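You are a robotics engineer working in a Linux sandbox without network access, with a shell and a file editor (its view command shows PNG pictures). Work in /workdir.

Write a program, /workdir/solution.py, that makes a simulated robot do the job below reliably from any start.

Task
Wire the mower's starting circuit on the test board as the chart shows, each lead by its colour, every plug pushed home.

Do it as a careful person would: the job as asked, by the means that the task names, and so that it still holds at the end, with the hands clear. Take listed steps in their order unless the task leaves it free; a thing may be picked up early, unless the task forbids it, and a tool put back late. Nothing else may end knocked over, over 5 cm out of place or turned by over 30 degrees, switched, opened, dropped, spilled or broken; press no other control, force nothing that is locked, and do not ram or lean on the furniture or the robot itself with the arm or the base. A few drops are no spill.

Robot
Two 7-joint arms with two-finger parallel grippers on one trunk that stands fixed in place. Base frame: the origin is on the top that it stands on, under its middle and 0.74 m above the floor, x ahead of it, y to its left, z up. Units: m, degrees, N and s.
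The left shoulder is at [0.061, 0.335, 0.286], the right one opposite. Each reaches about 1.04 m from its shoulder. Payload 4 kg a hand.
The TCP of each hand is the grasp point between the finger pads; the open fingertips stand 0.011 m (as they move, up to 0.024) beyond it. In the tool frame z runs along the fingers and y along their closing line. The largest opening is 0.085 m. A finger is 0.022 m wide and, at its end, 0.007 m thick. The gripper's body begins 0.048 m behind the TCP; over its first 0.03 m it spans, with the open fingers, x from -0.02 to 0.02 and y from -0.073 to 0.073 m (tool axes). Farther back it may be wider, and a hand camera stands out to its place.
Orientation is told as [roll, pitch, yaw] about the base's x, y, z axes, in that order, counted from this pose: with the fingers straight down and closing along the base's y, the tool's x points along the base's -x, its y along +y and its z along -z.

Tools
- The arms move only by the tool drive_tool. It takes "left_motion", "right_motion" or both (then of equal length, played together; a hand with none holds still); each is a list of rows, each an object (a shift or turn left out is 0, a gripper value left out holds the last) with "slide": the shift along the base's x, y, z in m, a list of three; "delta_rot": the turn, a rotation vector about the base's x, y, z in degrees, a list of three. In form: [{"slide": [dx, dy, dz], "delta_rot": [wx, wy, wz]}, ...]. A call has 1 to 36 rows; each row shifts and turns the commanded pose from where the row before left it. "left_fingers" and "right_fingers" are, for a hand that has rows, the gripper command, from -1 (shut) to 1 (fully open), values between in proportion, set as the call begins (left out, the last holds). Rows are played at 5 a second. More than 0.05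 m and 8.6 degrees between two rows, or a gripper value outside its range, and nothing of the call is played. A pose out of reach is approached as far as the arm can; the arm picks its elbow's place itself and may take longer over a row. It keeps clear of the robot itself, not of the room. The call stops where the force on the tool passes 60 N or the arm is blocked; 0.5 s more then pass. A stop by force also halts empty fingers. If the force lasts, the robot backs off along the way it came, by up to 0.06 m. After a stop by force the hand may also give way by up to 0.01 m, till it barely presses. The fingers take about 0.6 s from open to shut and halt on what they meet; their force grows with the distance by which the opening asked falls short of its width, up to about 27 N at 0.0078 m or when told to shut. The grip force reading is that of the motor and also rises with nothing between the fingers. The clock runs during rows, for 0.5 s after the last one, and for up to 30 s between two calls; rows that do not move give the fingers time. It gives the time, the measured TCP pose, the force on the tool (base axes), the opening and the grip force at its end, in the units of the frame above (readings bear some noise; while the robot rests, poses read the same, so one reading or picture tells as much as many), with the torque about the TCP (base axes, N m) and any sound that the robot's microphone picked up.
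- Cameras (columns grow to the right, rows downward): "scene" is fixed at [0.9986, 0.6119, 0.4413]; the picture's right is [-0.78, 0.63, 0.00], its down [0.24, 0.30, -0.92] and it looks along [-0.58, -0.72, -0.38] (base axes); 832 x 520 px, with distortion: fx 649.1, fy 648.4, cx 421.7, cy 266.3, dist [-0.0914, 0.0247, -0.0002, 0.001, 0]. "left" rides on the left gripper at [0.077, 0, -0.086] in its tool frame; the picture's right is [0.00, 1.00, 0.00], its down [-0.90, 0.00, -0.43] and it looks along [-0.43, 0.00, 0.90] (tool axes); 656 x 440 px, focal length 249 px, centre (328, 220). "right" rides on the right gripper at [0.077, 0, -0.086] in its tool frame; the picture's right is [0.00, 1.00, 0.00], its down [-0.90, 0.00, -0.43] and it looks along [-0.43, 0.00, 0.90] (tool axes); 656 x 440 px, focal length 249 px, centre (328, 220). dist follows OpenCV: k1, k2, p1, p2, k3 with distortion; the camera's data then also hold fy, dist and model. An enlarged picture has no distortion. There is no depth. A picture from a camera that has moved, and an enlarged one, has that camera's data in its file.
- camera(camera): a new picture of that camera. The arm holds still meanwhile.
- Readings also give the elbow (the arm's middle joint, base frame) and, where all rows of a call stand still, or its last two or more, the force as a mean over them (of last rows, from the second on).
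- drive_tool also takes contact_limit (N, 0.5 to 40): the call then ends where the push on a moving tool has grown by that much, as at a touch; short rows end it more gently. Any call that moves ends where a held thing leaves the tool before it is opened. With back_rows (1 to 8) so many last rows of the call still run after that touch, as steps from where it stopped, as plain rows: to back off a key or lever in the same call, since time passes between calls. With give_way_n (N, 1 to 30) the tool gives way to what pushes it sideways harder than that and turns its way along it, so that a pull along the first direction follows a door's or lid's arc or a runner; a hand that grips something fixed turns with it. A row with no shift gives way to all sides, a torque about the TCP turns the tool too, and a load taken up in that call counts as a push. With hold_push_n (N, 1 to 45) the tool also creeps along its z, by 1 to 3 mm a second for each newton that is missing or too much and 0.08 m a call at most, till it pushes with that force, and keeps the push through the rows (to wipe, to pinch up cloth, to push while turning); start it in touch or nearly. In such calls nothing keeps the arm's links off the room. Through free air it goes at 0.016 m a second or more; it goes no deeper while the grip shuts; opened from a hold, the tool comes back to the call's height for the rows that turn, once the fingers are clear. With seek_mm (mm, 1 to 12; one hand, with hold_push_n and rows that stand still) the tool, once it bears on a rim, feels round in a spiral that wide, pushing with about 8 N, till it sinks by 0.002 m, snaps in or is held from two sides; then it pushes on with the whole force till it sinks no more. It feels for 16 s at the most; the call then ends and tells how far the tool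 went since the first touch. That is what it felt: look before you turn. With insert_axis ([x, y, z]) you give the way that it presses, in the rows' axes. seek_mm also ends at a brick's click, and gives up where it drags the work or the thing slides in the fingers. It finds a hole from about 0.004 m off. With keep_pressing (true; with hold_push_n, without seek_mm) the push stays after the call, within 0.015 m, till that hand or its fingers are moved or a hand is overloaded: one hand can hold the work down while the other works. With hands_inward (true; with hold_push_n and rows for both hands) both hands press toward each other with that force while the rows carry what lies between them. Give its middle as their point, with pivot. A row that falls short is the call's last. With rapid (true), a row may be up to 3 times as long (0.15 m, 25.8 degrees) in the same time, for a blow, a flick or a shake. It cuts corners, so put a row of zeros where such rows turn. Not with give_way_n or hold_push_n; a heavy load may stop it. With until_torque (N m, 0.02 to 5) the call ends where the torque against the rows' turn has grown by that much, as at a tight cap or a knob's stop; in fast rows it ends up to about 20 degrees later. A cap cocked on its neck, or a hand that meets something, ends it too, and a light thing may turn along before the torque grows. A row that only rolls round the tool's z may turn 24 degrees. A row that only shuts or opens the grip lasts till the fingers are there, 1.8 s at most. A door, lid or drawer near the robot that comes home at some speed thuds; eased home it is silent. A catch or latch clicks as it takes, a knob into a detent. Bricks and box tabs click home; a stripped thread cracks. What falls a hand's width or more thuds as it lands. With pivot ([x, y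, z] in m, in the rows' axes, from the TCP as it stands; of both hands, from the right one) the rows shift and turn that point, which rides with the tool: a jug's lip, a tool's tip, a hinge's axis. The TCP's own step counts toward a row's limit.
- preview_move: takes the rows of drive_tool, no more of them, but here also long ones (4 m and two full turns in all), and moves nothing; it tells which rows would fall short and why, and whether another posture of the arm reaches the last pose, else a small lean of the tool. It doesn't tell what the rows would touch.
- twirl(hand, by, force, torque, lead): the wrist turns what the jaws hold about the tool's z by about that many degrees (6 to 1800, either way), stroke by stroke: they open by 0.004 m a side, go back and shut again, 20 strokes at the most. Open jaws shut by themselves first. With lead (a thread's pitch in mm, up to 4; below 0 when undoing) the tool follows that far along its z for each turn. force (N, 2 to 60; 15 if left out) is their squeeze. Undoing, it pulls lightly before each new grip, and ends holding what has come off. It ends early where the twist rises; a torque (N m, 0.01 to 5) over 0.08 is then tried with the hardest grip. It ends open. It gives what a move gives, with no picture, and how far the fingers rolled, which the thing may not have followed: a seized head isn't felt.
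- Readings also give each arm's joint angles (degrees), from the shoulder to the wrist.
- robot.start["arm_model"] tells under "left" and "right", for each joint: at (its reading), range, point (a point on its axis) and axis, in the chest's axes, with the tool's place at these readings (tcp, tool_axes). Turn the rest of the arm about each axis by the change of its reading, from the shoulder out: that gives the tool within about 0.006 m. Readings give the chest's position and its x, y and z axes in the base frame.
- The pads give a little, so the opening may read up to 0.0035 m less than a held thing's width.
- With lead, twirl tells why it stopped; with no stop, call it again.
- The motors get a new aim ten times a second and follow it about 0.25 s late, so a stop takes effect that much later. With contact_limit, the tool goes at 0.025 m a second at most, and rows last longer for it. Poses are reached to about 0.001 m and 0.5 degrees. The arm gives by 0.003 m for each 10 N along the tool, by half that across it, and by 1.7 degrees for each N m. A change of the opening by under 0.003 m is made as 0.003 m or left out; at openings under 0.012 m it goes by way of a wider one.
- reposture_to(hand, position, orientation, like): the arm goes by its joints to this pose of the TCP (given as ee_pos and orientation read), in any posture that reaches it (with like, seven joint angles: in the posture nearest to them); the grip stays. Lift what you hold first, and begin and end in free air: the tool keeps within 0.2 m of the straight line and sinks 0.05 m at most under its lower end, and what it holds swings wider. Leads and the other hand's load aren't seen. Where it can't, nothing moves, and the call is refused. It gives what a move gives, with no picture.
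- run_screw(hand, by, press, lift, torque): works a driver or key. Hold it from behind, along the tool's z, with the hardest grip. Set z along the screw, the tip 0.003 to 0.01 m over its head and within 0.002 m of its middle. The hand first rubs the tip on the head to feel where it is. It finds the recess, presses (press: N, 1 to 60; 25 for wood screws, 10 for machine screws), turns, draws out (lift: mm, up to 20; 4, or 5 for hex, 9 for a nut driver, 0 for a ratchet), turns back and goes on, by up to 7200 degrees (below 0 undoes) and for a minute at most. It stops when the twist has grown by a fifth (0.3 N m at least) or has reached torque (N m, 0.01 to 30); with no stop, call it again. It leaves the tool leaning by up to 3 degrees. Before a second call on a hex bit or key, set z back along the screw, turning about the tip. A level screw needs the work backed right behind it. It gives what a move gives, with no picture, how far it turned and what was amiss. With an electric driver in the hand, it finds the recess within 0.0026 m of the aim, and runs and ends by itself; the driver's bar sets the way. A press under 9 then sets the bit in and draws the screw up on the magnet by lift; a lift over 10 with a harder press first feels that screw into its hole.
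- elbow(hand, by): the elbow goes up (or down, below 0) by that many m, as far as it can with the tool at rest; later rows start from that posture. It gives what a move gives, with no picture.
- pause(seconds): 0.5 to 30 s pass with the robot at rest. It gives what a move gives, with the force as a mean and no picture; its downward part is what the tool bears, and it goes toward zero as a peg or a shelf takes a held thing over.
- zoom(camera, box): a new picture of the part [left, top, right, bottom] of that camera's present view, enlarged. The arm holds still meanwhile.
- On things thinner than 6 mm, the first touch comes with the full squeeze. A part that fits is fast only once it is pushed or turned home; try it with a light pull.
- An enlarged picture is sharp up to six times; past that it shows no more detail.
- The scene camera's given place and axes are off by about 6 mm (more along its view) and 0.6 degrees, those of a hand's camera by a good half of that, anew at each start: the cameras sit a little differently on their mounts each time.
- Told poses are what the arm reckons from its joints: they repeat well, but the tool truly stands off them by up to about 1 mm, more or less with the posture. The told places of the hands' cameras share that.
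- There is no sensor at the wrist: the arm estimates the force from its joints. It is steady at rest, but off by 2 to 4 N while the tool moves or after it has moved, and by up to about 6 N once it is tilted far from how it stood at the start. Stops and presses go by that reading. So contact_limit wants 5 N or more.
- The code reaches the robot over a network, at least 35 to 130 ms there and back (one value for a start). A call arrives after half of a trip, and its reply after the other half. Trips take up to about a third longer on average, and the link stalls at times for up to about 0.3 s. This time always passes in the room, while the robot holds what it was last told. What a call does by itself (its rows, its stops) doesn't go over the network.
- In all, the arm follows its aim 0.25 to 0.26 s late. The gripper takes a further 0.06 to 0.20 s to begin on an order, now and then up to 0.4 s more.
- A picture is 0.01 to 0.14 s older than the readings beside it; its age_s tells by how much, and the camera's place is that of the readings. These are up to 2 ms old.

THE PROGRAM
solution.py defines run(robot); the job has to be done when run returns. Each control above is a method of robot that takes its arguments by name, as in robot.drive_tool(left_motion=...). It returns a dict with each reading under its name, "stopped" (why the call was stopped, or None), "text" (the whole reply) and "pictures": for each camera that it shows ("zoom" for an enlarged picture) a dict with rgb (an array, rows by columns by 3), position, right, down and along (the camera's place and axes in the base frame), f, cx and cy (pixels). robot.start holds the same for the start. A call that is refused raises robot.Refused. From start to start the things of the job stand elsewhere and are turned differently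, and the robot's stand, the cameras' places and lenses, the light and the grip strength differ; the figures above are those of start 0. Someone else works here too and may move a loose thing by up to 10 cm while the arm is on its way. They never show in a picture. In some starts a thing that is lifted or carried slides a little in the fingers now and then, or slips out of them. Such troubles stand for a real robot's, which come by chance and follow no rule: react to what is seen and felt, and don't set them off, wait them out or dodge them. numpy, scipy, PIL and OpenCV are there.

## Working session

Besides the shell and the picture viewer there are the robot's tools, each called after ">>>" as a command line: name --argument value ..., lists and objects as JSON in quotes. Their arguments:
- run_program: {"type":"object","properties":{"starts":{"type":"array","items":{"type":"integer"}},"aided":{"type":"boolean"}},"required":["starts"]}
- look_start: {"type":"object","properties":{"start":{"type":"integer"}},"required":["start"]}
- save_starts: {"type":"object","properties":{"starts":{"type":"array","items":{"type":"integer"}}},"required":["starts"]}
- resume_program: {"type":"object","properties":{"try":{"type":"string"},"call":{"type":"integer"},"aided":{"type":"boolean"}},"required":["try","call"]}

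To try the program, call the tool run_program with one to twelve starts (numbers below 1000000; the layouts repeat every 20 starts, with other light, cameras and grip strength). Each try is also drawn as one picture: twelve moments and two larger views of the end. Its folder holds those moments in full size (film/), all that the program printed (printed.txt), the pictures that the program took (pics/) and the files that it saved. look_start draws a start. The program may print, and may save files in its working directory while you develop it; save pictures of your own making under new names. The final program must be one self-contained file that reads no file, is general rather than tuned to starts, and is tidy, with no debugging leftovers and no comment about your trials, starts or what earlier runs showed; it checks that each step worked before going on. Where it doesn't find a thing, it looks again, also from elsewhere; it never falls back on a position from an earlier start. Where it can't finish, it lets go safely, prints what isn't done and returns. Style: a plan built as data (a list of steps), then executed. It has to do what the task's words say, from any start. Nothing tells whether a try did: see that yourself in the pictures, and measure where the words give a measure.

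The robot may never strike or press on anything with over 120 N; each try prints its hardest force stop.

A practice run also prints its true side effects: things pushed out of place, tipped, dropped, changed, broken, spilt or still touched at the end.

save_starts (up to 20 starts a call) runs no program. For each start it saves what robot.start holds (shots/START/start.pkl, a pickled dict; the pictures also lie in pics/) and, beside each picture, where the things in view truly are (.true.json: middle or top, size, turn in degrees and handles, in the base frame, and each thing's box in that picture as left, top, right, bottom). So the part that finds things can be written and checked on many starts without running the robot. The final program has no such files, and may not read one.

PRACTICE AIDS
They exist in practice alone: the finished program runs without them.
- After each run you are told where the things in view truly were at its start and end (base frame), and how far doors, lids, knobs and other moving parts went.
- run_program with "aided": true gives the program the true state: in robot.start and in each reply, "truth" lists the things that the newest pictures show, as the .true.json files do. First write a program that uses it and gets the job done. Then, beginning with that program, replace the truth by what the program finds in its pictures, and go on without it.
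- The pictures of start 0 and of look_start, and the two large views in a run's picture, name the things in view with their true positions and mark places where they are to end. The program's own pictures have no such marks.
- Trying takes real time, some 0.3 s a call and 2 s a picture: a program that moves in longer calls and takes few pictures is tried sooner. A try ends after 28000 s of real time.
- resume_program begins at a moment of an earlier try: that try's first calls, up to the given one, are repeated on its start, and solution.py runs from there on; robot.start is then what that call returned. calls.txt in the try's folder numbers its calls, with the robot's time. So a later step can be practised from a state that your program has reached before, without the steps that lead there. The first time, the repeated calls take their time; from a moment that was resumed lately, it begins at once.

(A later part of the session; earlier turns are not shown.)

View /workdir/w/a.png

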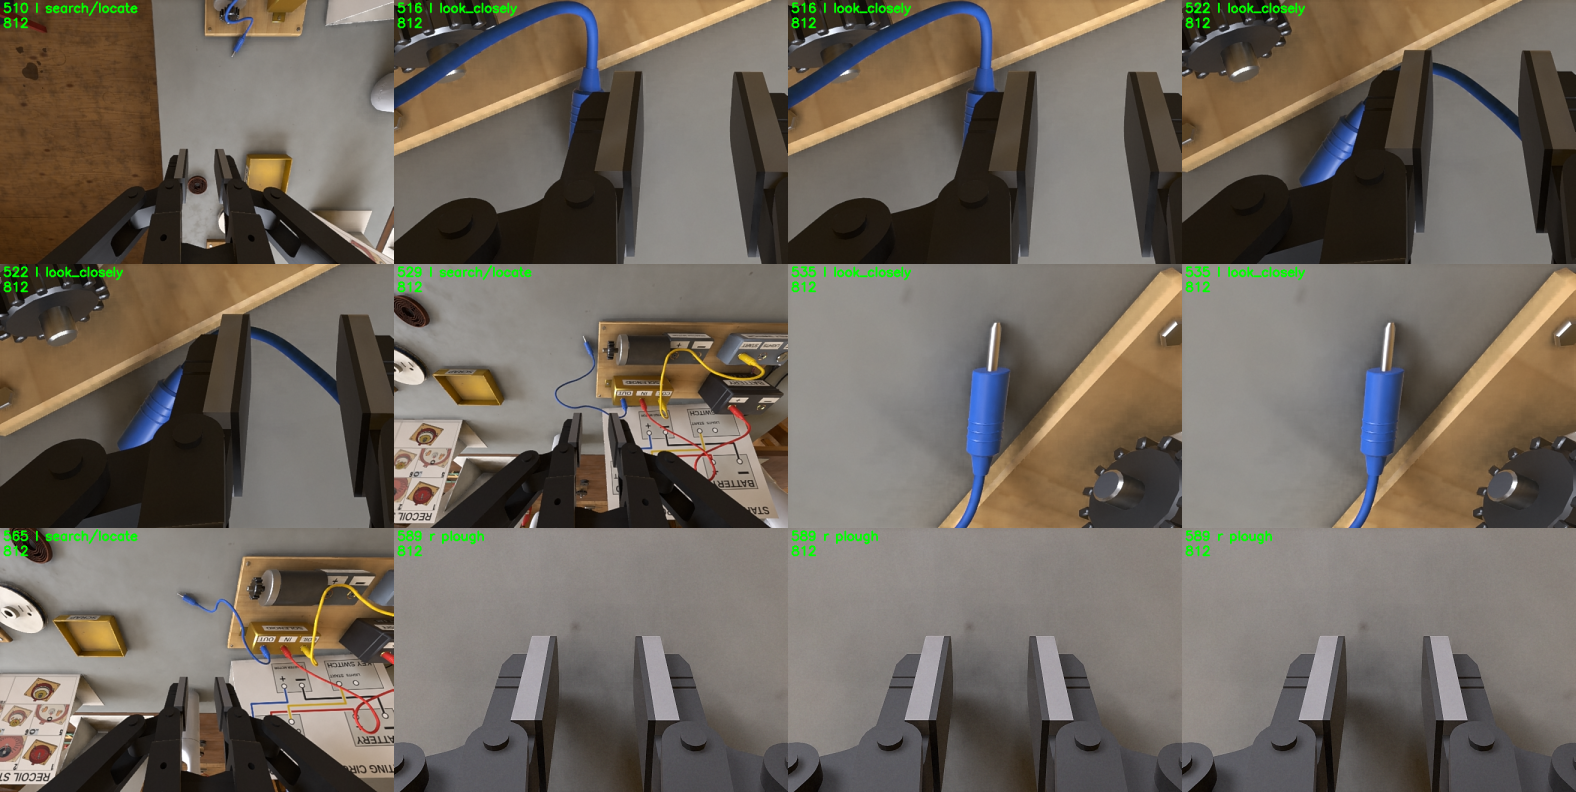

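```bash
cd /workdir && cat w/first.py; python3 w/first.py blue 2>&1 | tail -60
```

```text
import sys,pickle,re,glob,numpy as np
exec(open('/workdir/src/a_model.py').read())
def entries(d):
    with open(d+'/log.pkl','rb') as f:
        while True:
            try: e=pickle.load(f); e.pop('picture'); yield e
            except Exception: return
rows=[]
for d in sorted(glob.glob('runs/0[1-9]*')):
    if int(d[5:8])<16: continue
    try: notes=open(d+'/notes.txt').read().splitlines()
    except: continue
    try: E=[e for e in entries(d) if e['board'] is not None and e['truth']]
    except: continue
    if not E: continue
    board=E[-1]['board']; colour=None; moves=[]; last=None; lays=0
    def plugs(col,a,b):
        for e in E:
            if a<=e['call']<=b:
                for t in e['truth']:
                    if t['name']==col+' plug': yield e['call'],relative(board,np.array(t['centre'])),wrap((t['yaw']-90)*DEG)/DEG,t.get('tilt')
    calls=[int(re.match(r'\[(\d+)',l).group(1)) for l in notes if re.match(r'\[\d+ t\d+\] +move',l)]
    for l in notes:
        m=re.match(r'\[(\d+) t\d+\] +(.*)',l)
        if not m: continue
        c,r=int(m.group(1)),m.group(2)
        if r.startswith('== wire'): colour=r.split()[3]; lays=0
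        elif r.startswith('move') and r.count('[')>=2:
            a,b=[eval(x) for x in re.findall(r'\[[^]]*\]',r)][:2]; last=(c,r.split()[1],a,b)
            if b[4]<60: lays+=1
        elif r.startswith('SEATED') and last and colour:
            sock=' '.join(r.split()[1:3]); c0,hand,a,b=last
            start=relative(board,np.array(a[:3]))
            before=[p for p in plugs(colour,c0-25,c0+8) if np.linalg.norm(p[1]-start)>0.015]
            if not before: continue
            mate=before[-1]
            if any(np.linalg.norm(mate[1]-np.array(s)-UP*.011)<.005 for s in SOCKETS.values()): continue
            nxt=min([x for x in calls if x>=c]+[c+60])
            after=[p for p in plugs(colour,c-1,nxt+5) if np.linalg.norm(p[1]-np.array(SOCKETS[sock]))>0.03]
            if not after: aft=None
            else: aft=after[-1]
            rows.append((colour,sock,d[5:],hand,a,b,start,mate,aft,lays))
pickle.dump(rows,open('w/first.pkl','wb'))
for colour,sock,d,hand,a,b,s,m,aft,lays in sorted(rows,key=lambda r:(r[0],r[1],r[3],int(r[2].split('start')[1])%20)):
    if colour not in sys.argv[1:]: continue
    so=np.array(SOCKETS[sock])
    f=lambda p:f"({p[1][0]*1000:4.0f},{p[1][1]*1000:4.0f},{p[1][2]*1000:3.0f}) y{p[2]:4.0f}"
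    tail=''
    if aft: v=aft[1]-so; tail=f"{f(aft)} t{aft[3]} r{np.hypot(*v[:2])*1000:.0f} b{bearing(v)/DEG:.0f} rel{wrap(aft[2]*DEG-bearing(v))/DEG:.0f}"
    print(f"{sock.split()[1]:5}{d.replace('_start',':'):8}{hand[0]} L{lays} dir{b[3]:4.0f} from({s[0]*1000:4.0f},{s[1]*1000:4.0f}) y{a[3]:4.0f} mate{f(m)} -> {tail}")
OUT  019:305 l L0 dir  30 from(   9, 248) y -12 mate(  12, 296,  6) y   2 -> (  10, 289,  9) y  48 t72 r159 b65 rel-17
OUT  019:305 l L1 dir  15 from( -23, 402) y  16 mate(-204, 423,  6) y -65 -> (-168, 296,  7) y -66 t85 r187 b126 rel168
OUT  040:705 l L2 dir  30 from( 102, 362) y -21 mate(-139, 273,  6) y-123 -> (-233, 190,  6) y-168 t90 r182 b166 rel26
OUT  040:705 l L3 dir  45 from(  60, 272) y 121 mate(-222, 185,  6) y-148 -> ( -38, 284,  6) y-134 t90 r141 b83 rel143
OUT  040:705 l L7 dir  45 from(  -6, 419) y  78 mate(-224, 287,  6) y-122 -> (-197, 296,  6) y 162 t90 r206 b133 rel29
OUT  041:805 l L1 dir  30 from(   7, 228) y -42 mate(  28, 339,  6) y -13 -> (   3, 314,  7) y  44 t83 r180 b71 rel-27
OUT  019:306 l L0 dir  30 from(  36, 255) y  -4 mate(  36, 304,  6) y  -2 -> (  19, 289,  7) y  37 t82 r163 b62 rel-25
OUT  040:606 l L0 dir  30 from(  36, 256) y  -4 mate(  37, 304,  6) y   3 -> (  29, 296,  6) y  31 t90 r174 b60 rel-29
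OUT  041:806 l L0 dir  30 from(  35, 256) y  -4 mate(  35, 292,  6) y  -8 -> (  28, 283,  7) y  37 t83 r162 b59 rel-22
OUT  017:207 l L2 dir  45 from( -57, 399) y  39 mate( -25, 270,  6) y-113 -> (  53, 215,  6) y   0 t90 r130 b33 rel-33
OUT  023:407 l L1 dir  30 from( 160, 419) y  40 mate( 157, 328,  6) y -39 -> (  34, 290,  7) y  34 t86 r171 b58 rel-24
OUT  033:507 l L1 dir  45 from(  40, 518) y  76 mate(  48, 309,  6) y -70 -> ( -99, 233,  8) y 124 t75 r98 b116 rel8
OUT  040:707 l L1 dir  30 from(  41, 519) y  76 mate(  52, 314,  6) y -67 -> (  13, 299,  8) y  48 t80 r169 b66 rel-18
OUT  040:707 l L3 dir  45 from( 117, 460) y  33 mate( -19, 293,  6) y -10 -> ( -21, 228, 13) y-114 t62 r90 b67 rel179
OUT  041:807 l L1 dir  60 from(  32, 258) y -19 mate(  28, 379,  6) y  18 -> (   1, 342,  7) y  55 t87 r206 b74 rel-19
OUT  017:208 l L1 dir  30 from(  61, 461) y  44 mate( -51, 271,  8) y -92 -> ( -55, 227,  8) y-134 t77 r82 b89 rel137
OUT  017:209 l L3 dir  45 from(  13, 274) y  26 mate( -67, 137, 85) y  45 -> 
OUT  023:409 l L1 dir  30 from( 181, 439) y  81 mate( 123, 324,  6) y  -6 -> ( -16, 257,  9) y  58 t71 r119 b70 rel-12
OUT  040:709 l L1 dir  60 from(  80, 459) y 118 mate(  74, 291,  6) y  -2 -> (  81, 336,  6) y   0 t90 r235 b54 rel-54
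OUT  040:709 l L2 dir  30 from(  84, 323) y  36 mate(  37, 338,  8) y  75 -> (  16, 280,  6) y 145 t90 r153 b62 rel83
OUT  041:809 l L1 dir  15 from(  99, 294) y -13 mate( 144, 401,  6) y  27 -> ( -23, 264,  6) y  73 t90 r124 b74 rel-1
OUT  041:809 l L2 dir  30 from( -38, 279) y 109 mate( -24, 328,  6) y  99 -> ( -41, 234,  8) y  58 t78 r91 b80 rel-22
OUT  041:809 l L6 dir  45 from( -98, 380) y 173 mate(  29, 393,  6) y  53 -> ( -50, 296,  6) y  66 t90 r151 b87 rel-21
OUT  017:210 l L0 dir  15 from(  64, 235) y -15 mate(  73, 283,  6) y   1 -> (  36, 267,  6) y  19 t90 r153 b53 rel-34
OUT  019:310 l L0 dir  15 from(  69, 236) y -15 mate(  73, 283,  6) y  -1 -> (  32, 265,  8) y  30 t81 r150 b53 rel-23
OUT  041:810 l L0 dir  15 from(  67, 233) y -15 mate(  67, 285,  6) y  -2 -> (  35, 272,  7) y  30 t84 r156 b54 rel-24
OUT  040:711 l L2 dir   0 from( -82, 465) y -93 mate(-162, 441,  6) y -31 -> (-174, 322,  6) y-153 t90 r212 b124 rel83
OUT  017:214 l L0 dir  45 from(  45, 259) y  35 mate( -29, 341,  6) y  65 -> ( -59, 286,  7) y  75 t85 r141 b91 rel-16
OUT  025:414 l L0 dir  45 from(  80, 414) y 162 mate( 218, 365,-209) y  71 -> ( 132, 133, 11) y  56 t67 r189 b-4 rel60
OUT  028:414 l L0 dir  45 from(  80, 414) y 161 mate( 218, 365,-209) y  71 -> ( 127, 142, 10) y  61 t68 r183 b-1 rel62
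OUT  040:714 l L2 dir  30 from(  40, 560) y 127 mate(  68, 420,  7) y-107 -> ( -75, 265,  7) y-102 t87 r121 b99 rel159
OUT  017:215 l L0 dir  30 from( 134, 256) y  29 mate( 107, 296,  6) y  34 -> (  -7, 238,  9) y  55 t71 r105 b62 rel-7
OUT  025:415 l L0 dir  45 from( 135, 256) y  37 mate( 107, 296,  6) y  33 -> ( -15, 227,  9) y  67 t71 r92 b63 rel4
OUT  025:415 l L1 dir  45 from( 118, 353) y  42 mate( 119, 316,  6) y -48 -> (  -5, 238,  8) y  53 t77 r107 b61 rel-8
OUT  033:435 l L0 dir  45 from( 137, 257) y  38 mate( 108, 297,  6) y  33 -> ( -24, 222,  9) y  64 t72 r83 b67 rel-3
OUT  033:435 l L1 dir  -0 from( 101, 300) y   4 mate(  74, 272,  6) y -84 -> (  75, 224,  8) y  22 t80 r153 b31 rel-9
OUT  033:435 l L2 dir-225 from(   4, 366) y-156 mate( 101, 362,  6) y  18 -> (  13, 217,  7) y 175 t87 r100 b46 rel129
OUT  040:715 l L0 dir  45 from( 133, 256) y  37 mate( 108, 297,  6) y  38 -> (  73, 271,  9) y  74 t71 r181 b44 rel30
OUT  041:815 l L1 dir  15 from( 105, 268) y  13 mate(  44, 383,  6) y  55 -> (  -9, 309,  9) y  59 t71 r171 b74 rel-15
OUT  041:816 l L1 dir   0 from( 138, 225) y -28 mate( 125, 383,  6) y  29 -> (  19, 283,  9) y  50 t72 r157 b61 rel-11
OUT  017:217 l L0 dir  45 from(  21, 252) y  12 mate(  17, 314,  6) y  22 -> ( -21, 282,  7) y  45 t87 r142 b76 rel-31
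OUT  025:418 l L0 dir  -0 from( 141, 266) y  -9 mate( 154, 310,  6) y  -5 -> (  19, 261,  6) y  20 t90 r138 b57 rel-37
OUT  033:438 l L0 dir   0 from( 143, 264) y  -9 mate( 154, 310,  6) y  -6 -> (   4, 253,  7) y  33 t83 r124 b61 rel-28
OUT  040:718 l L0 dir   0 from( 142, 264) y  -4 mate( 154, 311,  6) y  -8 -> (  22, 266,  7) y  28 t85 r144 b57 rel-29
OUT  025:419 l L0 dir  30 from( 117, 263) y  22 mate( 104, 309,  6) y  28 -> (  -5, 248,  7) y  41 t83 r115 b63 rel-22
OUT  040:719 l L0 dir  30 from( 118, 263) y  23 mate( 103, 309,  6) y  24 -> ( -11, 245,  8) y  44 t81 r110 b66 rel-22
OUT  023:400 r L0 dir -30 from(  16, 241) y  -5 mate(  23, 271,  6) y -10 -> (  14, 261,  9) y  39 t71 r136 b59 rel-20
OUT  040:600 r L0 dir -30 from(  17, 241) y  -6 mate(  24, 274,  6) y  -9 -> ( -27, 244,  9) y  39 t71 r103 b74 rel-35
OUT  017:201 r L1 dir -30 from(  40, 234) y -66 mate(   2, 347,  6) y-110 -> ( -48, 231,  8) y  98 t77 r86 b84 rel14
OUT  023:401 r L0 dir -15 from(  71, 272) y  -3 mate(  76, 317,  6) y   0 -> (  10, 282,  7) y  36 t82 r152 b64 rel-28
OUT  023:403 r L0 dir -15 from(  39, 257) y -11 mate(  52, 304,  6) y -10 -> (  17, 285,  7) y  35 t83 r158 b62 rel-27
OUT  033:503 r L0 dir -15 from(  40, 258) y -12 mate(  52, 304,  6) y -11 -> (  14, 283,  7) y  37 t82 r155 b63 rel-26
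OUT  019:304 r L3 dir 120 from(-139, 374) y 150 mate( -21, 328,  6) y -41 -> (   4, 238, 21) y-110 t36 r111 b57 rel-167
OUT  041:804 r L1 dir -15 from( 100, 379) y  24 mate(  89, 263,  6) y  -8 -> ( -29, 238,  9) y -31 t71 r97 b74 rel-105
OUT  041:808 r L1 dir   0 from( 104, 340) y -78 mate(  85, 399,  6) y   9 -> ( -54, 253,  6) y  67 t90 r108 b89 rel-22
OUT  041:808 r L9 dir -15 from( -17, 321) y -89 mate( 162, 342,  6) y  81 -> ( -28, 255,  6) y -28 t90 r114 b75 rel-103
OUT  041:811 r L0 dir -15 from( 160, 259) y -12 mate( 175, 307,  6) y -12 -> (  26, 267,  7) y  21 t86 r148 b56 rel-35
OUT  023:412 r L1 dir 150 from(-197, 461) y 127 mate( -10, 340,  6) y  38 -> (   1, 271, 10) y-170 t104 r139 b65 rel125
OUT  041:812 r L1 dir -15 from( 104, 277) y  -3 mate( 145, 380,  6) y  16 -> (  31, 231,  9) y -81 t71 r123 b45 rel-126
OUT  025:413 r L0 dir -15 from(  -1, 381) y  -7 mate(  -3, 333,  6) y  -7 -> ( -51, 234,  9) y -40 t71 r89 b86 rel-126
```

```bash
cd /workdir; cat runs/04*/notes.txt | grep -cE "\] close"; cat runs/04*/notes.txt | grep -E "TROUBLE" | sed -E 's/^[^]]*\] //; s/[0-9]+/N/g' | sort | uniq -c | sort -rn; for d in runs/04*; do [ -f $d/notes.txt ] && awk -v d=${d:14} '/== wire/{c=$5} /\] move/{m=$0} /gap mm/{ if ($NF>2.5) print d, c, $1, $NF}' $d/notes.txt; done | tr '\n' ';'; sed -n '/^def plug_outline/,/^def fit_held/p' src/b_vision2.py; sed -n '/^def spot_plugs/,/^def plug_outline/p;/^def spot_near/,/^def plug_ends/p' src/b_vision2.py
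```

```text
341
     36 TROUBLE its plug lies askew
     26 TROUBLE no loose plug of it was found
     17 TROUBLE its plug isn't where it was seen
      8 TROUBLE neither its plug nor its cord can be gripped
      8 TROUBLE it took too many attempts
      7 TROUBLE reposture_to was refused: it found no way there; nothing moved
      7 TROUBLE no way was found to handle its plug
      5 TROUBLE the hole of motor + wasn't found
      4 TROUBLE the left arm was held up on its way
      4 TROUBLE its plug slipped out of the fingers
      3 TROUBLE the fingers shut to N.N m, which isn't a plug alone
      2 TROUBLE the right arm was held up on its way
      2 TROUBLE the right arm didn't get there
      2 TROUBLE the left arm didn't get there
      2 TROUBLE the hole of solenoid OUT wasn't found
      2 TROUBLE the fingers shut to N.N m, which isn't a cord alone
      2 TROUBLE its plug isn't felt in motor +
      1 TROUBLE there is no room for the fingers beside its plug
      1 TROUBLE the hole of switch START wasn't found
      1 TROUBLE the hole of solenoid COIL wasn't found
      1 TROUBLE its plug isn't felt in solenoid IN
      1 TROUBLE its plug doesn't go home in motor +
600 the [149 8.535;707 the [262 2.662;716 the [243 2.519;804 the [519 9.792;804 the [522 10.09;806 the [522 10.7;806 the [525 3.7;807 the [147 9.351;809 the [414 30.45;809 the [1115 4.338;809 the [1118 6.138;810 the [287 10.77;810 the [290 2.767;810 the [528 2.541;812 the [581 4.384;812 the [584 2.684;816 the [162 2.674;def plug_outline(slant):
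    """Points on the outline of a plug whose axis makes an angle of this cosine with the line of sight, as rows:
    along the axis, aside, toward the eye, the outward normal's share along and aside, and whether it is coloured."""
    rows = [(along, PLUG_RADIUS, 0, 0, 1, 1) for along in (-0.0105, -0.0088, -0.0055, -0.0025, *np.arange(0.001, 0.0145, 0.0019))]
    rows += [(along, 0.004 + (along + 0.013) * 0.156, 0, 0, 1, 1) for along in (-0.0145, -0.0162, -0.018, -0.0198)]
    rows += [(along, 0.0017, 0, 0, 1, 0) for along in (0.0175, 0.0195, 0.0215, 0.0235, 0.0255)]
    for end, along, radius, angles in ((1, PLUG_FACE, 0.0059, (25, 42, 55, 66)), (-1, -0.0123, 0.0057, (20, 33))):
        for angle in np.radians(angles):
            rows.append((along, radius * np.cos(angle), end * np.sign(slant) * radius * np.sin(angle),
                         end * np.sin(angle), abs(slant) * np.cos(angle), 1))
    rows += [(PLUG_TIP - 0.0003, 0.0004, 0.0006 * np.sign(slant), 1, 0, 0)]
    rows = np.array(rows)
    lengthwise = np.sqrt(1 - slant ** 2)  # what lies before or behind the body doesn't stand out
    seen_at, bulge = rows[:, 0] * lengthwise, abs(slant) * np.sqrt(np.maximum(PLUG_RADIUS ** 2 - rows[:, 1] ** 2, 0))
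    rows = rows[(rows[:, 1] > 0.0041) | (rows[:, 3] != 0) | (seen_at > PLUG_FACE * lengthwise + bulge + 0.0005)
                | (seen_at < -0.012 * lengthwise - bulge)]
    return np.concatenate([rows, rows * [1, -1, 1, 1, -1, 1]]).T


class PlugImage:
    """Tells how plugs of one colour, in poses near the expected one, fit the edges in a picture."""

    def __init__(self, view, colour, expected):
        self.view, self.outline = view, plug_outline(unit(expected.middle - view.eye) @ expected.axis)
        self.scale = view.scale(expected.middle)
        self.image, self.blurs = np.dstack([np.log(view.rgb + 12), likeness(view.rgb, colour)]), {}

    def edges(self, middles, axes):
        """The pixels on the plugs' outlines and the outward normals there."""
        view, (along, aside, toward, ahead, outward, _) = self.view, self.outline[..., None]
        side = unit(np.cross(axes, middles - view.eye))[:, None]
        points = middles[:, None] + along * axes[:, None] + aside * side + toward * np.cross(axes[:, None], side)
        pixels = view.project(points)
        sideways = unit(view.project(points + 1e-3 * side) - pixels)
        forward = unit(view.project(points + 1e-3 * axes[:, None]) - pixels)
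        return pixels, unit(ahead * forward + outward * sideways)

    def contrast(self, pixels, normals, reach):
        """How much the picture looks like the plug's edge at these pixels, across reach pixels to each side."""
        if reach not in self.blurs:
            self.blurs[reach] = blurred(self.image, 0.6 * reach)
        inner, outer = (self.view.sample(self.blurs[reach], pixels + side * reach * normals) for side in (-1, 1))
        edge = np.linalg.norm((inner - outer)[..., :3], axis=-1) / np.sqrt(3)
        return np.where(self.outline[5], (inner - outer)[..., 3] + 0.3 * edge, 2 * edge) * self.view.inside(pixels, reach)

    def scores(self, middles, axes, probe):
        """Scores up to 1 from the contrast across the outlines, taken probe metres to each side."""
        contrast = self.contrast(*self.edges(middles, axes), round(max(probe * self.scale, 1.0), 1))
        return (contrast / (np.abs(contrast) + 0.35)).mean(-1)

    def trace(self, middle, axis):
        """Where the edges near this plug's outline lie exactly: pixels, normals and how far to trust each."""
        pixels, normals = (part[0] for part in self.edges(middle[None], axis[None]))
        offsets = np.linspace(-1, 1, 41)[:, None] * max(2.5, 0.0005 * self.scale)
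        contrast = self.contrast(pixels + offsets[..., None] * normals, normals, 1.2)
        peak, height = contrast.argmax(0), contrast.max(0)
        weight = np.maximum(contrast - 0.6 * height, 0) * (np.abs(offsets - offsets[peak, 0]) < 2)
        offset = (weight * offsets).sum(0) / (weight.sum(0) + 1e-9)
        trust = np.clip(height / 0.3 - 0.3, 0, 1) * (peak > 0) * (peak < 40)
        return pixels + offset[:, None] * normals, normals, trust


def fit_plug(views, colour, expected, frame, spread):
    """The plug near the expected one that fits the pictures best, with a score up to 1. spread tells how
    far it may be off: along the frame's three axes, and turned toward its second and third."""
    images, random = [PlugImage(view, colour, expected) for view in views], np.random.default_rng(0)
    mean, cover = np.zeros(5), np.eye(5)

    def plugs(x):
        x = np.atleast_2d(x) * spread
        return expected.middle + x[:, :3] @ frame.T, unit(expected.axis + x[:, 3:] @ frame[:, 1:].T)

    def sunk(x):
        """How many millimetres the plugs would reach into the table."""
        middles, axes = plugs(x)
        return 1000 * np.maximum(PLUG_RADIUS - 0.001 + 0.013 * np.abs(axes[:, 2]) - middles[:, 2], 0)

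    def scores(x, probe):
        return np.mean([image.scores(*plugs(x), probe) for image in images], 0) - 0.005 * sunk(x) ** 2

    def residuals(x):
        misses = np.concatenate([((image.edges(*plugs(x))[0][0] - pixels) * normals).sum(-1) * trust / 0.8
                                 for image, (pixels, normals, trust) in zip(images, traces)])
        return np.r_[x, sunk(x), misses / (1 + misses ** 2) ** 0.35]

    for probe in np.repeat([0.0012, 0.0005], 4):
        tries = random.multivariate_normal(mean, cover, 400)
        elite = tries[np.argsort(0.004 * (tries ** 2).sum(1) - scores(tries, probe))[:32]]
        mean, cover = elite.mean(0), 1.5 * np.cov(elite.T) + 0.1 * cover
    for _ in range(2):
        traces = [image.trace(*(part[0] for part in plugs(mean))) for image in images]
        mean = least_squares(residuals, mean, max_nfev=12).x
    return Plug(scores(mean, 0.0006)[0], *(part[0] for part in plugs(mean)))


PLUG_ARCS = np.array([  # how far along a plug and round it, radius, and how surely an edge shows there or doesn't
    (0.015, 0, 0.0059, 2), (-0.001, 0, 0.006, 0.7), (-0.004, 0, 0.006, 0.7), (-0.007, 0, 0.006, 0.7),
    (-0.012, 0, 0.006, 1.5), (-0.013, 0, 0.005, 1), (-0.013, 0, 0.004, 1), (-0.021, 0, 0.0027, 1),
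    (-0.021, 0, 0.002, 0.5), (0.003, 0, 0.006, -1), (0.007, 0, 0.006, -1), (0.011, 0, 0.006, -1),
    (-0.0098, 0, 0.006, -1), (-0.0157, 0, 0.0036, -1), (-0.0183, 0, 0.0031, -1),
    (-0.013, 95, 0.005, 0.6), (-0.013, -95, 0.005, 0.6), (-0.021, 95, 0.0027, 0.4), (-0.021, -95, 0.0027, 0.4)])


def fit_held(view, colour, expected, side):
def spot_plugs(view, colour, points, allowed, count):
    """Plugs that seem to lie at the allowed points of a millimetre raster, the best first."""
    rgb = blurred(view.sample(blurred(view.rgb, max(0.3, 0.0004 * view.scale(points.mean((0, 1))))), view.project(points)), 0.5)
    foreign = np.max([likeness(rgb, name) for name in COLOURS if name not in (colour, "black")], 0)
    own = likeness(rgb, colour)
    layers = [*np.moveaxis(np.log(rgb + 12), -1, 0), own, 1.5 - 2 * foreign if colour == "black" else own - foreign]
    size, side = rgb.shape[1::-1], int(np.hypot(*rgb.shape[:2]))
    scores, yaws = np.zeros(rgb.shape[:2], np.float32), np.zeros(rgb.shape[:2])
    for yaw in range(0, 360, 6):
        turn = cv2.getRotationMatrix2D(np.divide(size, 2), -yaw, 1)
        turn[:, 2] += np.subtract(side, size) / 2
        image = [cv2.warpAffine(layer, turn, (side, side), borderMode=cv2.BORDER_REPLICATE) for layer in layers]
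        score = cv2.warpAffine(plug_evidence(image), turn, size, flags=cv2.INTER_LINEAR | cv2.WARP_INVERSE_MAP)
        yaws[score > scores], scores = yaw * DEG, np.maximum(score, scores)
    rows = np.dstack([points, yaws + bearing(points[1, 0] - points[0, 0]), scores * (allowed & view.shows(points))]).reshape(-1, 5)
    return [Plug(row[4], row[:3], heading(row[3])) for row in best_apart(rows, rows[:, 4], count, 0.011)]


def plug_outline(slant):
def spot_near(view, colour, board, place, reach, count):
    """Plugs that seem to lie within reach of the place, the best first."""
    near = relative(board, place)[:2]
    points = raster(board, near - reach - 0.046, near + reach + 0.046, 0.001)
    return spot_plugs(view, colour, points, np.linalg.norm((points - place)[..., :2], axis=-1) < reach, count)


def plug_ends(plug):
```

```bash
cd /workdir && ls src && wc -l src/* && cat src/e_touch.py
```

```text
a_model.py
b_vision.py
b_vision2.py
c_arm.py
d_rig.py
e_plan.py
e_touch.py
f_job.py
g_run.py
z_dev.py
   177 src/a_model.py
   327 src/b_vision.py
   328 src/b_vision2.py
   173 src/c_arm.py
   249 src/d_rig.py
   304 src/e_plan.py
   349 src/e_touch.py
   467 src/f_job.py
    41 src/g_run.py
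   233 src/z_dev.py
  2648 total
# ---------------------------------------------------------------------------------------------
# Handling a plug
# ---------------------------------------------------------------------------------------------

# Where the pin is tried, from where the hole is thought to be: away from the hand, and aside.
PECKS = 0.001 * np.array([(0, 0), (0, 0), (1.6, 0), (-1.6, 0), (0, 1.5), (0, -1.5), (3.2, 0)])
FAIR, CLEAR = 0.9, 1.0  # the least scores of a held plug that is believed where it is expected, and however it sits
SHOULDER = PLUG_FACE + 0.013  # how high a plug's shoulder stands over its socket when it is home
NECK, BODY = 0.005, 0.0095  # the least openings of fingers that are shut on a plug's neck and on its body
GAUGE = 0.0085  # an opening that clears a plug's neck but not its body


class Grasp:
    """One hand's work on one plug, along a planned move."""

    def __init__(self, rig, move, colour, leeway):
        self.rig, self.room, self.move, self.hand, self.colour = rig, rig.room, move, move.hand, colour
        self.leeway = leeway  # by how much the plug's pitch may differ from what the move supposes
        self.held = None  # the plug in the tool's frame
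        self.least = 0.009  # the least opening of fingers that still hold it
        self.trail = []  # the joint angles by which it has been carried
        self.near = False  # whether the fingers may be round a plug
        self.weak = False  # whether the arm has given out in pushing

    def plug(self):
        position, rotation = self.rig.pose(self.hand)
        return Plug(self.held.score, position + rotation @ self.held.middle, rotation @ self.held.axis)

    def picture(self, plug, margin):
        return self.rig.picture(self.hand, plug_ends(plug), margin)

    def is_clear(self, pose):
        return np.isfinite(self.room.hand_cost(self.hand, *pose, hand_balls(OPEN)))

    # ---- taking it ----

    def reach(self):
        """Brings the open fingers round the plug, and gives the plug."""
        rig, states = self.rig, self.move.states
        rig.go(self.hand, self.move.joints[0])
        plug = Plug(0, states[GRIPPED, :3], plug_frames(states[GRIPPED])[:, 0])
        if stands_up(states[GRIPPED]):
            self.near = True
            rig.drive(self.hand, [tool_poses(state) for state in states[1:GRIPPED]])
            if rig.drive(self.hand, [tool_poses(states[GRIPPED])], step=0.003, contact_limit=12)["stopped"]:
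                raise Trouble("something is in the way to its plug")
            return plug
        plug, self.near = self.look_closely(plug), True
        return plug if self.descend(self.state_at(plug)) < 0.0025 else self.plough(plug)

    def look_closely(self, expected):
        """Measures the lying plug from two places close by."""
        views = [self.picture(expected, 0.025)]
        self.rig.drive(self.hand, [tool_poses(self.move.states[1])])
        views.append(self.picture(expected, 0.025))
        spotted = [plug for view in views for plug in spot_near(view, self.colour, self.room.board, expected.middle, 0.012, 1)
                   if plug.axis @ expected.axis > 0.85 and plug.score > 0.56]
        plugs = [fit_plug(views, self.colour, plug, spin(2, bearing(plug.axis)), (0.004, 0.0015, 0.003, 0.1, 0.12))
                 for plug in spotted + [expected]]
        plug = max(plugs, key=lambda plug: plug.score - 8 * np.linalg.norm(plug.middle - expected.middle))
        note("close", [round(float(p.score), 2) for p in spotted], round(plug.score, 2), 1000 * (plug.middle - expected.middle))
        if plug.score < (0.22 if spotted else 0.5):
            raise Stuck("its plug isn't where it was seen")
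        dev_compare(self, "lying", plug)
        if abs(state_of(plug)[4] - self.move.states[GRIPPED, 4]) > self.leeway:
            raise Askew(plug)
        return plug

    def state_at(self, plug):
        """The planned grip, fitted to the plug as it was measured."""
        planned, state = self.move.states[GRIPPED], state_of(plug)
        yaw = state[3] + np.clip(wrap(planned[3] - state[3]), -14 * DEG, 14 * DEG)
        return np.r_[state[:2], max(state[2], PLUG_RADIUS), yaw, state[4], planned[5:]]

    def descend(self, state):
        """Lowers the hand into this state, and tells how high above it the fingers were stopped."""
        self.rig.drive(self.hand, [tool_poses(raised(state, height)) for height in (0.025, 0.016)])
        self.rig.drive(self.hand, [tool_poses(state)], step=0.0015, contact_limit=7)
        gap = (self.rig.pose(self.hand)[0] - tool_poses(state)[0])[2]
        note("   gap mm", 1000 * gap)
        return gap

    def plough(self, plug):
        """Where something lies close beside the plug: sets the fingers down further along and pushes it aside."""
        rig, hand, state = self.rig, self.hand, self.state_at(plug)
        for along in (0.028, 0.05, -0.04):
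            landing = moved(state, along * heading(state[3]))
            if self.is_clear(tool_poses(landing)):
                rig.shift(hand, 0.015 * UP)
                if self.descend(landing) < 0.0025:
                    rig.drive(hand, [tool_poses(raised(state, 0.001))], step=0.002, contact_limit=10)
                    plug = fit_plug([self.picture(plug, 0.015)], self.colour, plug, plug_frames(state), (0.005, 0.002, 0.001, 0.1, 0.03))
                    dev_compare(self, "ploughed", plug)
                    rig.drive(hand, [tool_poses(self.state_at(plug))], step=0.002, contact_limit=7)
                    return plug
        rig.shift(hand, 0.015 * UP)
        if self.descend(state) > 0.005:
            raise Stuck("there is no room for the fingers beside its plug")
        return plug

    def take(self):
        """Goes to the plug, grips it and lifts it."""
        self.lift(self.reach())
        self.trail = [self.rig.joints(self.hand)]

    def take_cord(self):
        """Goes to the cord behind the plug, grips it and lifts it."""
        rig, hand, states = self.rig, self.hand, self.move.states
        rig.go(hand, self.move.joints[0])
        self.near = True
        rig.drive(hand, [tool_poses(state) for state in states[1:GRIPPED]], contact_limit=12)
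        if self.descend(states[GRIPPED]) > 0.005:
            raise Stuck("there is no room for the fingers beside its cord")
        rig.set_fingers(hand, 0.0)
        if abs(rig.opening(hand) - 0.0032) > 0.002:
            raise Stuck(f"the fingers shut to {rig.opening(hand):.4f} m, which isn't a cord alone")
        self.held, self.least = Plug(0, FINGERTIP, UP), 0.001
        rig.shift(hand, UP * 0.04, step=0.005)
        self.trail = [rig.joints(hand)]

    def lift(self, plug):
        """Shuts the fingers on this plug and raises it, out of its socket if it stands in one."""
        rig, hand, pops = self.rig, self.hand, self.rig.sounds["pop"]
        rig.set_fingers(hand, 0.0)
        if rig.opening(hand) > 0.0135:  # a cord lies alongside: grip above it
            rig.set_fingers(hand, OPEN)
            rig.shift(hand, 0.0035 * UP)
            rig.set_fingers(hand, 0.0)
        if abs(rig.opening(hand) - 0.0118) > 0.0017:
            raise Stuck(f"the fingers shut to {rig.opening(hand):.4f} m, which isn't a plug alone")
        position, rotation = rig.pose(hand)
        in_plane = np.array([1, 0, 1])
        self.held = Plug(plug.score, (plug.middle - position) @ rotation * in_plane, unit(plug.axis @ rotation * in_plane))
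        rig.shift(hand, UP * 0.04, step=0.005)
        if stands_up(state_of(plug)):
            rig.sounds["pop"] = pops
        self.measure()

    def check_hold(self):
        if self.rig.opening(self.hand) < self.least:
            self.held = None
            raise Trouble("its plug slipped out of the fingers")

    def measure(self):
        """Makes sure of the plug in the fingers and measures how it sits there. Gives the picture."""
        self.check_hold()
        (position, rotation), expected = self.rig.pose(self.hand), self.plug()
        view = self.picture(expected, 0.01)
        dev_compare(self, "prior", expected)
        plug = fit_held(view, self.colour, expected, rotation[:, 1])
        dev_compare(self, "held", plug)
        dev_average(self, view, expected, plug)
        if plug.score > (FAIR if expected.score < 0.5 or plug.axis @ expected.axis > np.cos(4 * DEG) else CLEAR):
            self.held = Plug(plug.score, (plug.middle - position) @ rotation, plug.axis @ rotation)
        return view

    # ---- carrying it ----

    def carry(self):
        """Carries the plug along the move, short of its last state."""
        for joints in self.move.joints[GRIPPED + 2:-1]:
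            self.rig.hop(self.hand, joints)
            self.trail.append(joints)
            self.check_hold()

    def pose_for(self, middle, axis):
        """The tool's pose, turned least from its present one, that puts the held plug there."""
        rotation = self.rig.pose(self.hand)[1]
        rotation = Rotation.align_vectors(axis, rotation @ self.held.axis)[0].as_matrix() @ rotation
        return middle - rotation @ self.held.middle, rotation

    def lower(self, state):
        """Lowers the plug, from just above, into this state or till it touches."""
        position, rotation = tool_poses(state)
        self.rig.drive(self.hand, [(position + 0.015 * UP, rotation)])
        self.rig.drive(self.hand, [(position + 0.001 * UP, rotation)], step=0.0015, contact_limit=7)
        self.held = None

    def put_back(self):
        """Takes the plug back the way it came; where that fails, sets it down where it is."""
        try:
            self.rig.shift(self.hand, 0.02 * UP)
            for joints in self.trail[::-1]:
                self.rig.hop(self.hand, joints)
            self.lower(self.move.states[GRIPPED])
        except Trouble:
            self.rig.shift(self.hand, -UP * (self.plug().middle[2] - PLUG_RADIUS), step=0.005, contact_limit=7)

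    def let_go(self, upset):
        """Puts back what the hand still holds, opens the fingers and draws them back. After an upset, or if the lead
        seems to have caught on them, it shakes them free."""
        rig, hand, pops = self.rig, self.hand, self.rig.sounds["pop"]
        if self.held is not None:
            self.put_back()
        if self.near:
            self.held, self.near = None, False
            rig.set_fingers(hand, OPEN)
            position, rotation = rig.pose(hand)
            poses = [(position - back * rotation[:, 2] + 0.01 * UP, rotation) for back in (0.03, 0.05, 0.07)]
            poses = poses[:1] + [pose for pose in poses[1:] if self.is_clear(pose)]
            stopped = rig.drive(hand, poses + [(poses[-1][0] + 0.05 * UP, rotation)], step=0.005, contact_limit=7)["stopped"]
            if upset or stopped or rig.sounds["pop"] > pops:
                note("SHAKE", upset, stopped)
                rig.shake_off(hand)

    # ---- plugging it in ----

    def depth(self, hole):
        return (hole - plug_ends(self.plug())[1])[2]

    def level_axes(self):
        """The level directions away from the hand and aside."""
        rotation = self.rig.pose(self.hand)[1]
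        return np.array([unit(rotation[:, 2] * [1, 1, 0]), rotation[:, 1]])

    def sight_hole(self, socket):
        """Holds the plug upright over the socket and measures it. Gives where the camera shows the hole,
        and whether it shows another lead's cord on the socket; a yellow one wouldn't show on brass."""
        hole = self.room.socket(socket)
        self.rig.drive(self.hand, [self.pose_for(hole + UP * (PLUG_TIP + HOVER), -UP)])
        self.measure()
        view = self.rig.picture(self.hand, hole, 0.015)
        seen, score = find_socket(view, hole)
        colours = set(COLOURS) - {"black", self.colour, "yellow" if "solenoid" in socket else None}
        disc = hole + 0.002 * UP + np.linspace(0.002, 0.007, 6)[:, None, None] * heading(np.arange(24) * 15 * DEG)
        cord = max(np.percentile(cord_gauge(view, colour, hole, 0)(disc), 92) for colour in colours)
        note("socket", round(score, 2), 1000 * (seen - hole), "cord", cord)
        return seen if score > 0.3 else hole, cord > 0.25

    def sweep(self, hole):
        """Pushes a cord off the socket with the pin, which goes round it as widely as there is room."""
        rig, hand = self.rig, self.hand
        position, rotation = self.pose_for(hole + UP * (PLUG_TIP + 0.0015), -UP)
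        balls = np.r_[hand_balls(OPEN), [[*self.held.middle + PLUG_FACE * self.held.axis, 0.01]]]
        places = position + heading(np.arange(13) * 30 * DEG)[:, None] * np.linspace(0, 0.03, 6)[:, None]
        clear = np.cumprod(np.isfinite(self.room.hand_cost(hand, places, rotation, balls)), 1)
        rig.drive(hand, [(position, rotation)], step=0.002, contact_limit=6)
        rig.drive(hand, [(way[count], rotation) for way, count in zip(places, clear[:, 1:].sum(1))], step=0.005, contact_limit=8)
        note("swept", clear.sum(1))
        rig.shift(hand, HOVER * UP)

    def is_in(self, hole):
        """Whether the pin is in the hole: the arm tells so, and the plug hasn't merely given way in the fingers."""
        if self.depth(hole) < 0.0055:
            return False
        held, bare = self.held, find_socket(self.measure(), hole)[1] > 0.66
        note("   in?", not bare, 1000 * self.depth(hole), np.degrees(np.arccos(-self.plug().axis[2])))
        if bare or self.depth(hole) < 0.003 or -self.plug().axis[2] < np.cos(9 * DEG):
            return False
        self.held = held
        return True

    def press(self, force, travel):
        """Presses down with this force, giving way to side loads, till a plug snaps home or the hand has sunk by
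        travel or sinks no more; then eases off. Tells whether it snapped."""
        rig, hand = self.rig, self.hand
        start, rest, snaps = rig.pose(hand)[0], rig.force(hand), rig.sounds["snap"]
        aim, sunk = start.copy(), []
        for _ in range(8):
            load, position = rig.force(hand) - rest, rig.pose(hand)[0]
            sunk.append(start[2] - position[2])
            note("      load", load, 1000 * (position - start), rig.opening(hand))
            stalled = len(sunk) > 3 and sunk[-1] - sunk[-3] < 0.0004 and load[2] > 0.8 * force
            if rig.sounds["snap"] > snaps or sunk[-1] > travel or stalled:
                break
            give = np.clip((position[2] - aim[2] + 0.003) / (max(load[2], 0) + 3), 0.0003, 0.001)
            step = np.r_[0.0003 * np.clip(load[:2], -8, 8), -np.clip(give * (force - load[2]), 0, min(0.009, travel + 0.004, 0.0005 * force))]
            aim += step
            if rig.nudge(hand, step):
                aim, self.weak = rig.pose(hand)[0], True
                break
        rig.nudge(hand, rig.pose(hand)[0] - aim)
        note("   pressed", force, "snap" if rig.sounds["snap"] > snaps else "-", rig.force(hand) - rest)
        return rig.sounds["snap"] > snaps

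    def enter(self, socket, sweep):
        """Lines the plug up over the socket and feels for the hole till the pin is in. Gives where the hole is."""
        rig, hand, (hole, covered) = self.rig, self.hand, self.sight_hole(socket)
        sweep, swept, first = sweep or covered, False, self.held
        for count, offset in enumerate(PECKS @ self.level_axes()):
            if sweep:
                self.sweep(hole)
                hole, swept = self.sight_hole(socket)[0], True
            rig.settle(hand, self.pose_for(hole + offset + UP * (PLUG_TIP + 0.003), -UP))
            rig.shift(hand, -UP * 0.012, step=0.0008, contact_limit=7)
            note("peck", 1000 * offset, "depth", 1000 * self.depth(hole))
            sweep = self.depth(hole) < -0.0025  # something lies on the socket
            if 0 < self.depth(hole) < 0.006:
                self.press(10, 0.007 - self.depth(hole))
            if self.is_in(hole):
                return np.r_[(self.plug().middle + hole)[:2] / 2, self.room.socket(socket)[2]]
            self.check_hold()
            rig.shift(hand, UP * (0.005 + max(self.depth(hole), 0)), step=0.004)
            self.measure()
            loosened = self.held.axis @ first.axis < np.cos(12 * DEG) or rig.opening(hand) < 0.0105
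            if loosened or (sweep and swept) or (count >= 3 and self.held.score < CLEAR):
                break
        raise Trouble(f"the hole of {socket} wasn't found")

    def push_in(self, hole):
        """Pushes the held plug on, if there is room for the hand, and leaves it to its socket. Tells whether it snapped."""
        (position, rotation), left = self.rig.pose(self.hand), PLUG_TIP - PLUG_FACE - self.depth(hole)
        self.held = None
        room = self.room.hand_cost(self.hand, position - left * UP, rotation, hand_balls(2 * PLUG_RADIUS))
        return bool(np.isfinite(room)) and self.press(22, left + 0.002)

    def pinch(self, hole, height, opening):
        """Closes the fingers on the plug in the hole, down to this height over where its shoulder is when it is home.
        Gives the width of what they feel."""
        rig, hand, rotation = self.rig, self.hand, self.rig.pose(self.hand)[1]
        corner = FINGERTIP - [PAD_HALF * np.sign(rotation[2, 0]), 0, 0]
        place = hole + UP * (SHOULDER + height + 0.0036 * rotation[2, 2])  # the pads end short of the fingertips
        rig.set_fingers(hand, OPEN)
        rig.settle(hand, (place + 0.0025 * self.level_axes()[0] - rotation @ corner, rotation))
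        force = rig.set_fingers(hand, opening)[f"{hand}_finger_force"]
        note("   pinch", rig.opening(hand), force)
        return rig.opening(hand) if force > 4 else 0.0

    def feels_plug(self, hole):
        return self.pinch(hole, -0.005, GAUGE) > BODY

    def gauge(self, hole):
        """Feels, just over where its shoulder should be, how the plug stands in the hole: "home" or "proud"."""
        return "proud" if self.pinch(hole, 0.0012, GAUGE) > BODY else "home"

    def push_home(self, hole, snapped):
        """Pushes the plug that stands in the hole by its neck, till it has snapped and feels home.
        Tells how it stands: "home", "proud" or "gone"."""
        outcome = self.gauge(hole) if snapped else "proud"
        for force in (32, 42):
            if outcome == "proud" and not self.weak:
                if self.pinch(hole, 0.0075, 0.0) < NECK:
                    return self.gauge(hole) if self.feels_plug(hole) else "gone"
                if self.press(force, 0.009) or snapped:
                    return self.gauge(hole)
        return outcome

    def twist(self, strokes):
        """Turns the standing plug stroke by stroke, each as far as the move says."""
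        for opening, state in strokes * [(0.0, self.move.states[-1]), (OPEN, self.move.states[GRIPPED])]:
            self.rig.set_fingers(self.hand, opening)
            self.rig.drive(self.hand, [tool_poses(state)], contact_limit=12)
            note("twist", self.rig.opening(self.hand), self.rig.force(self.hand))

    def pull_out(self, hole, pose):
        """Grips the plug in the hole again, with the tool in this pose, and lifts it out."""
        self.rig.set_fingers(self.hand, OPEN)
        self.rig.drive(self.hand, [pose], step=0.002, contact_limit=8)
        self.lift(Plug(0, hole + UP * (PLUG_FACE + 0.004), -UP))
```

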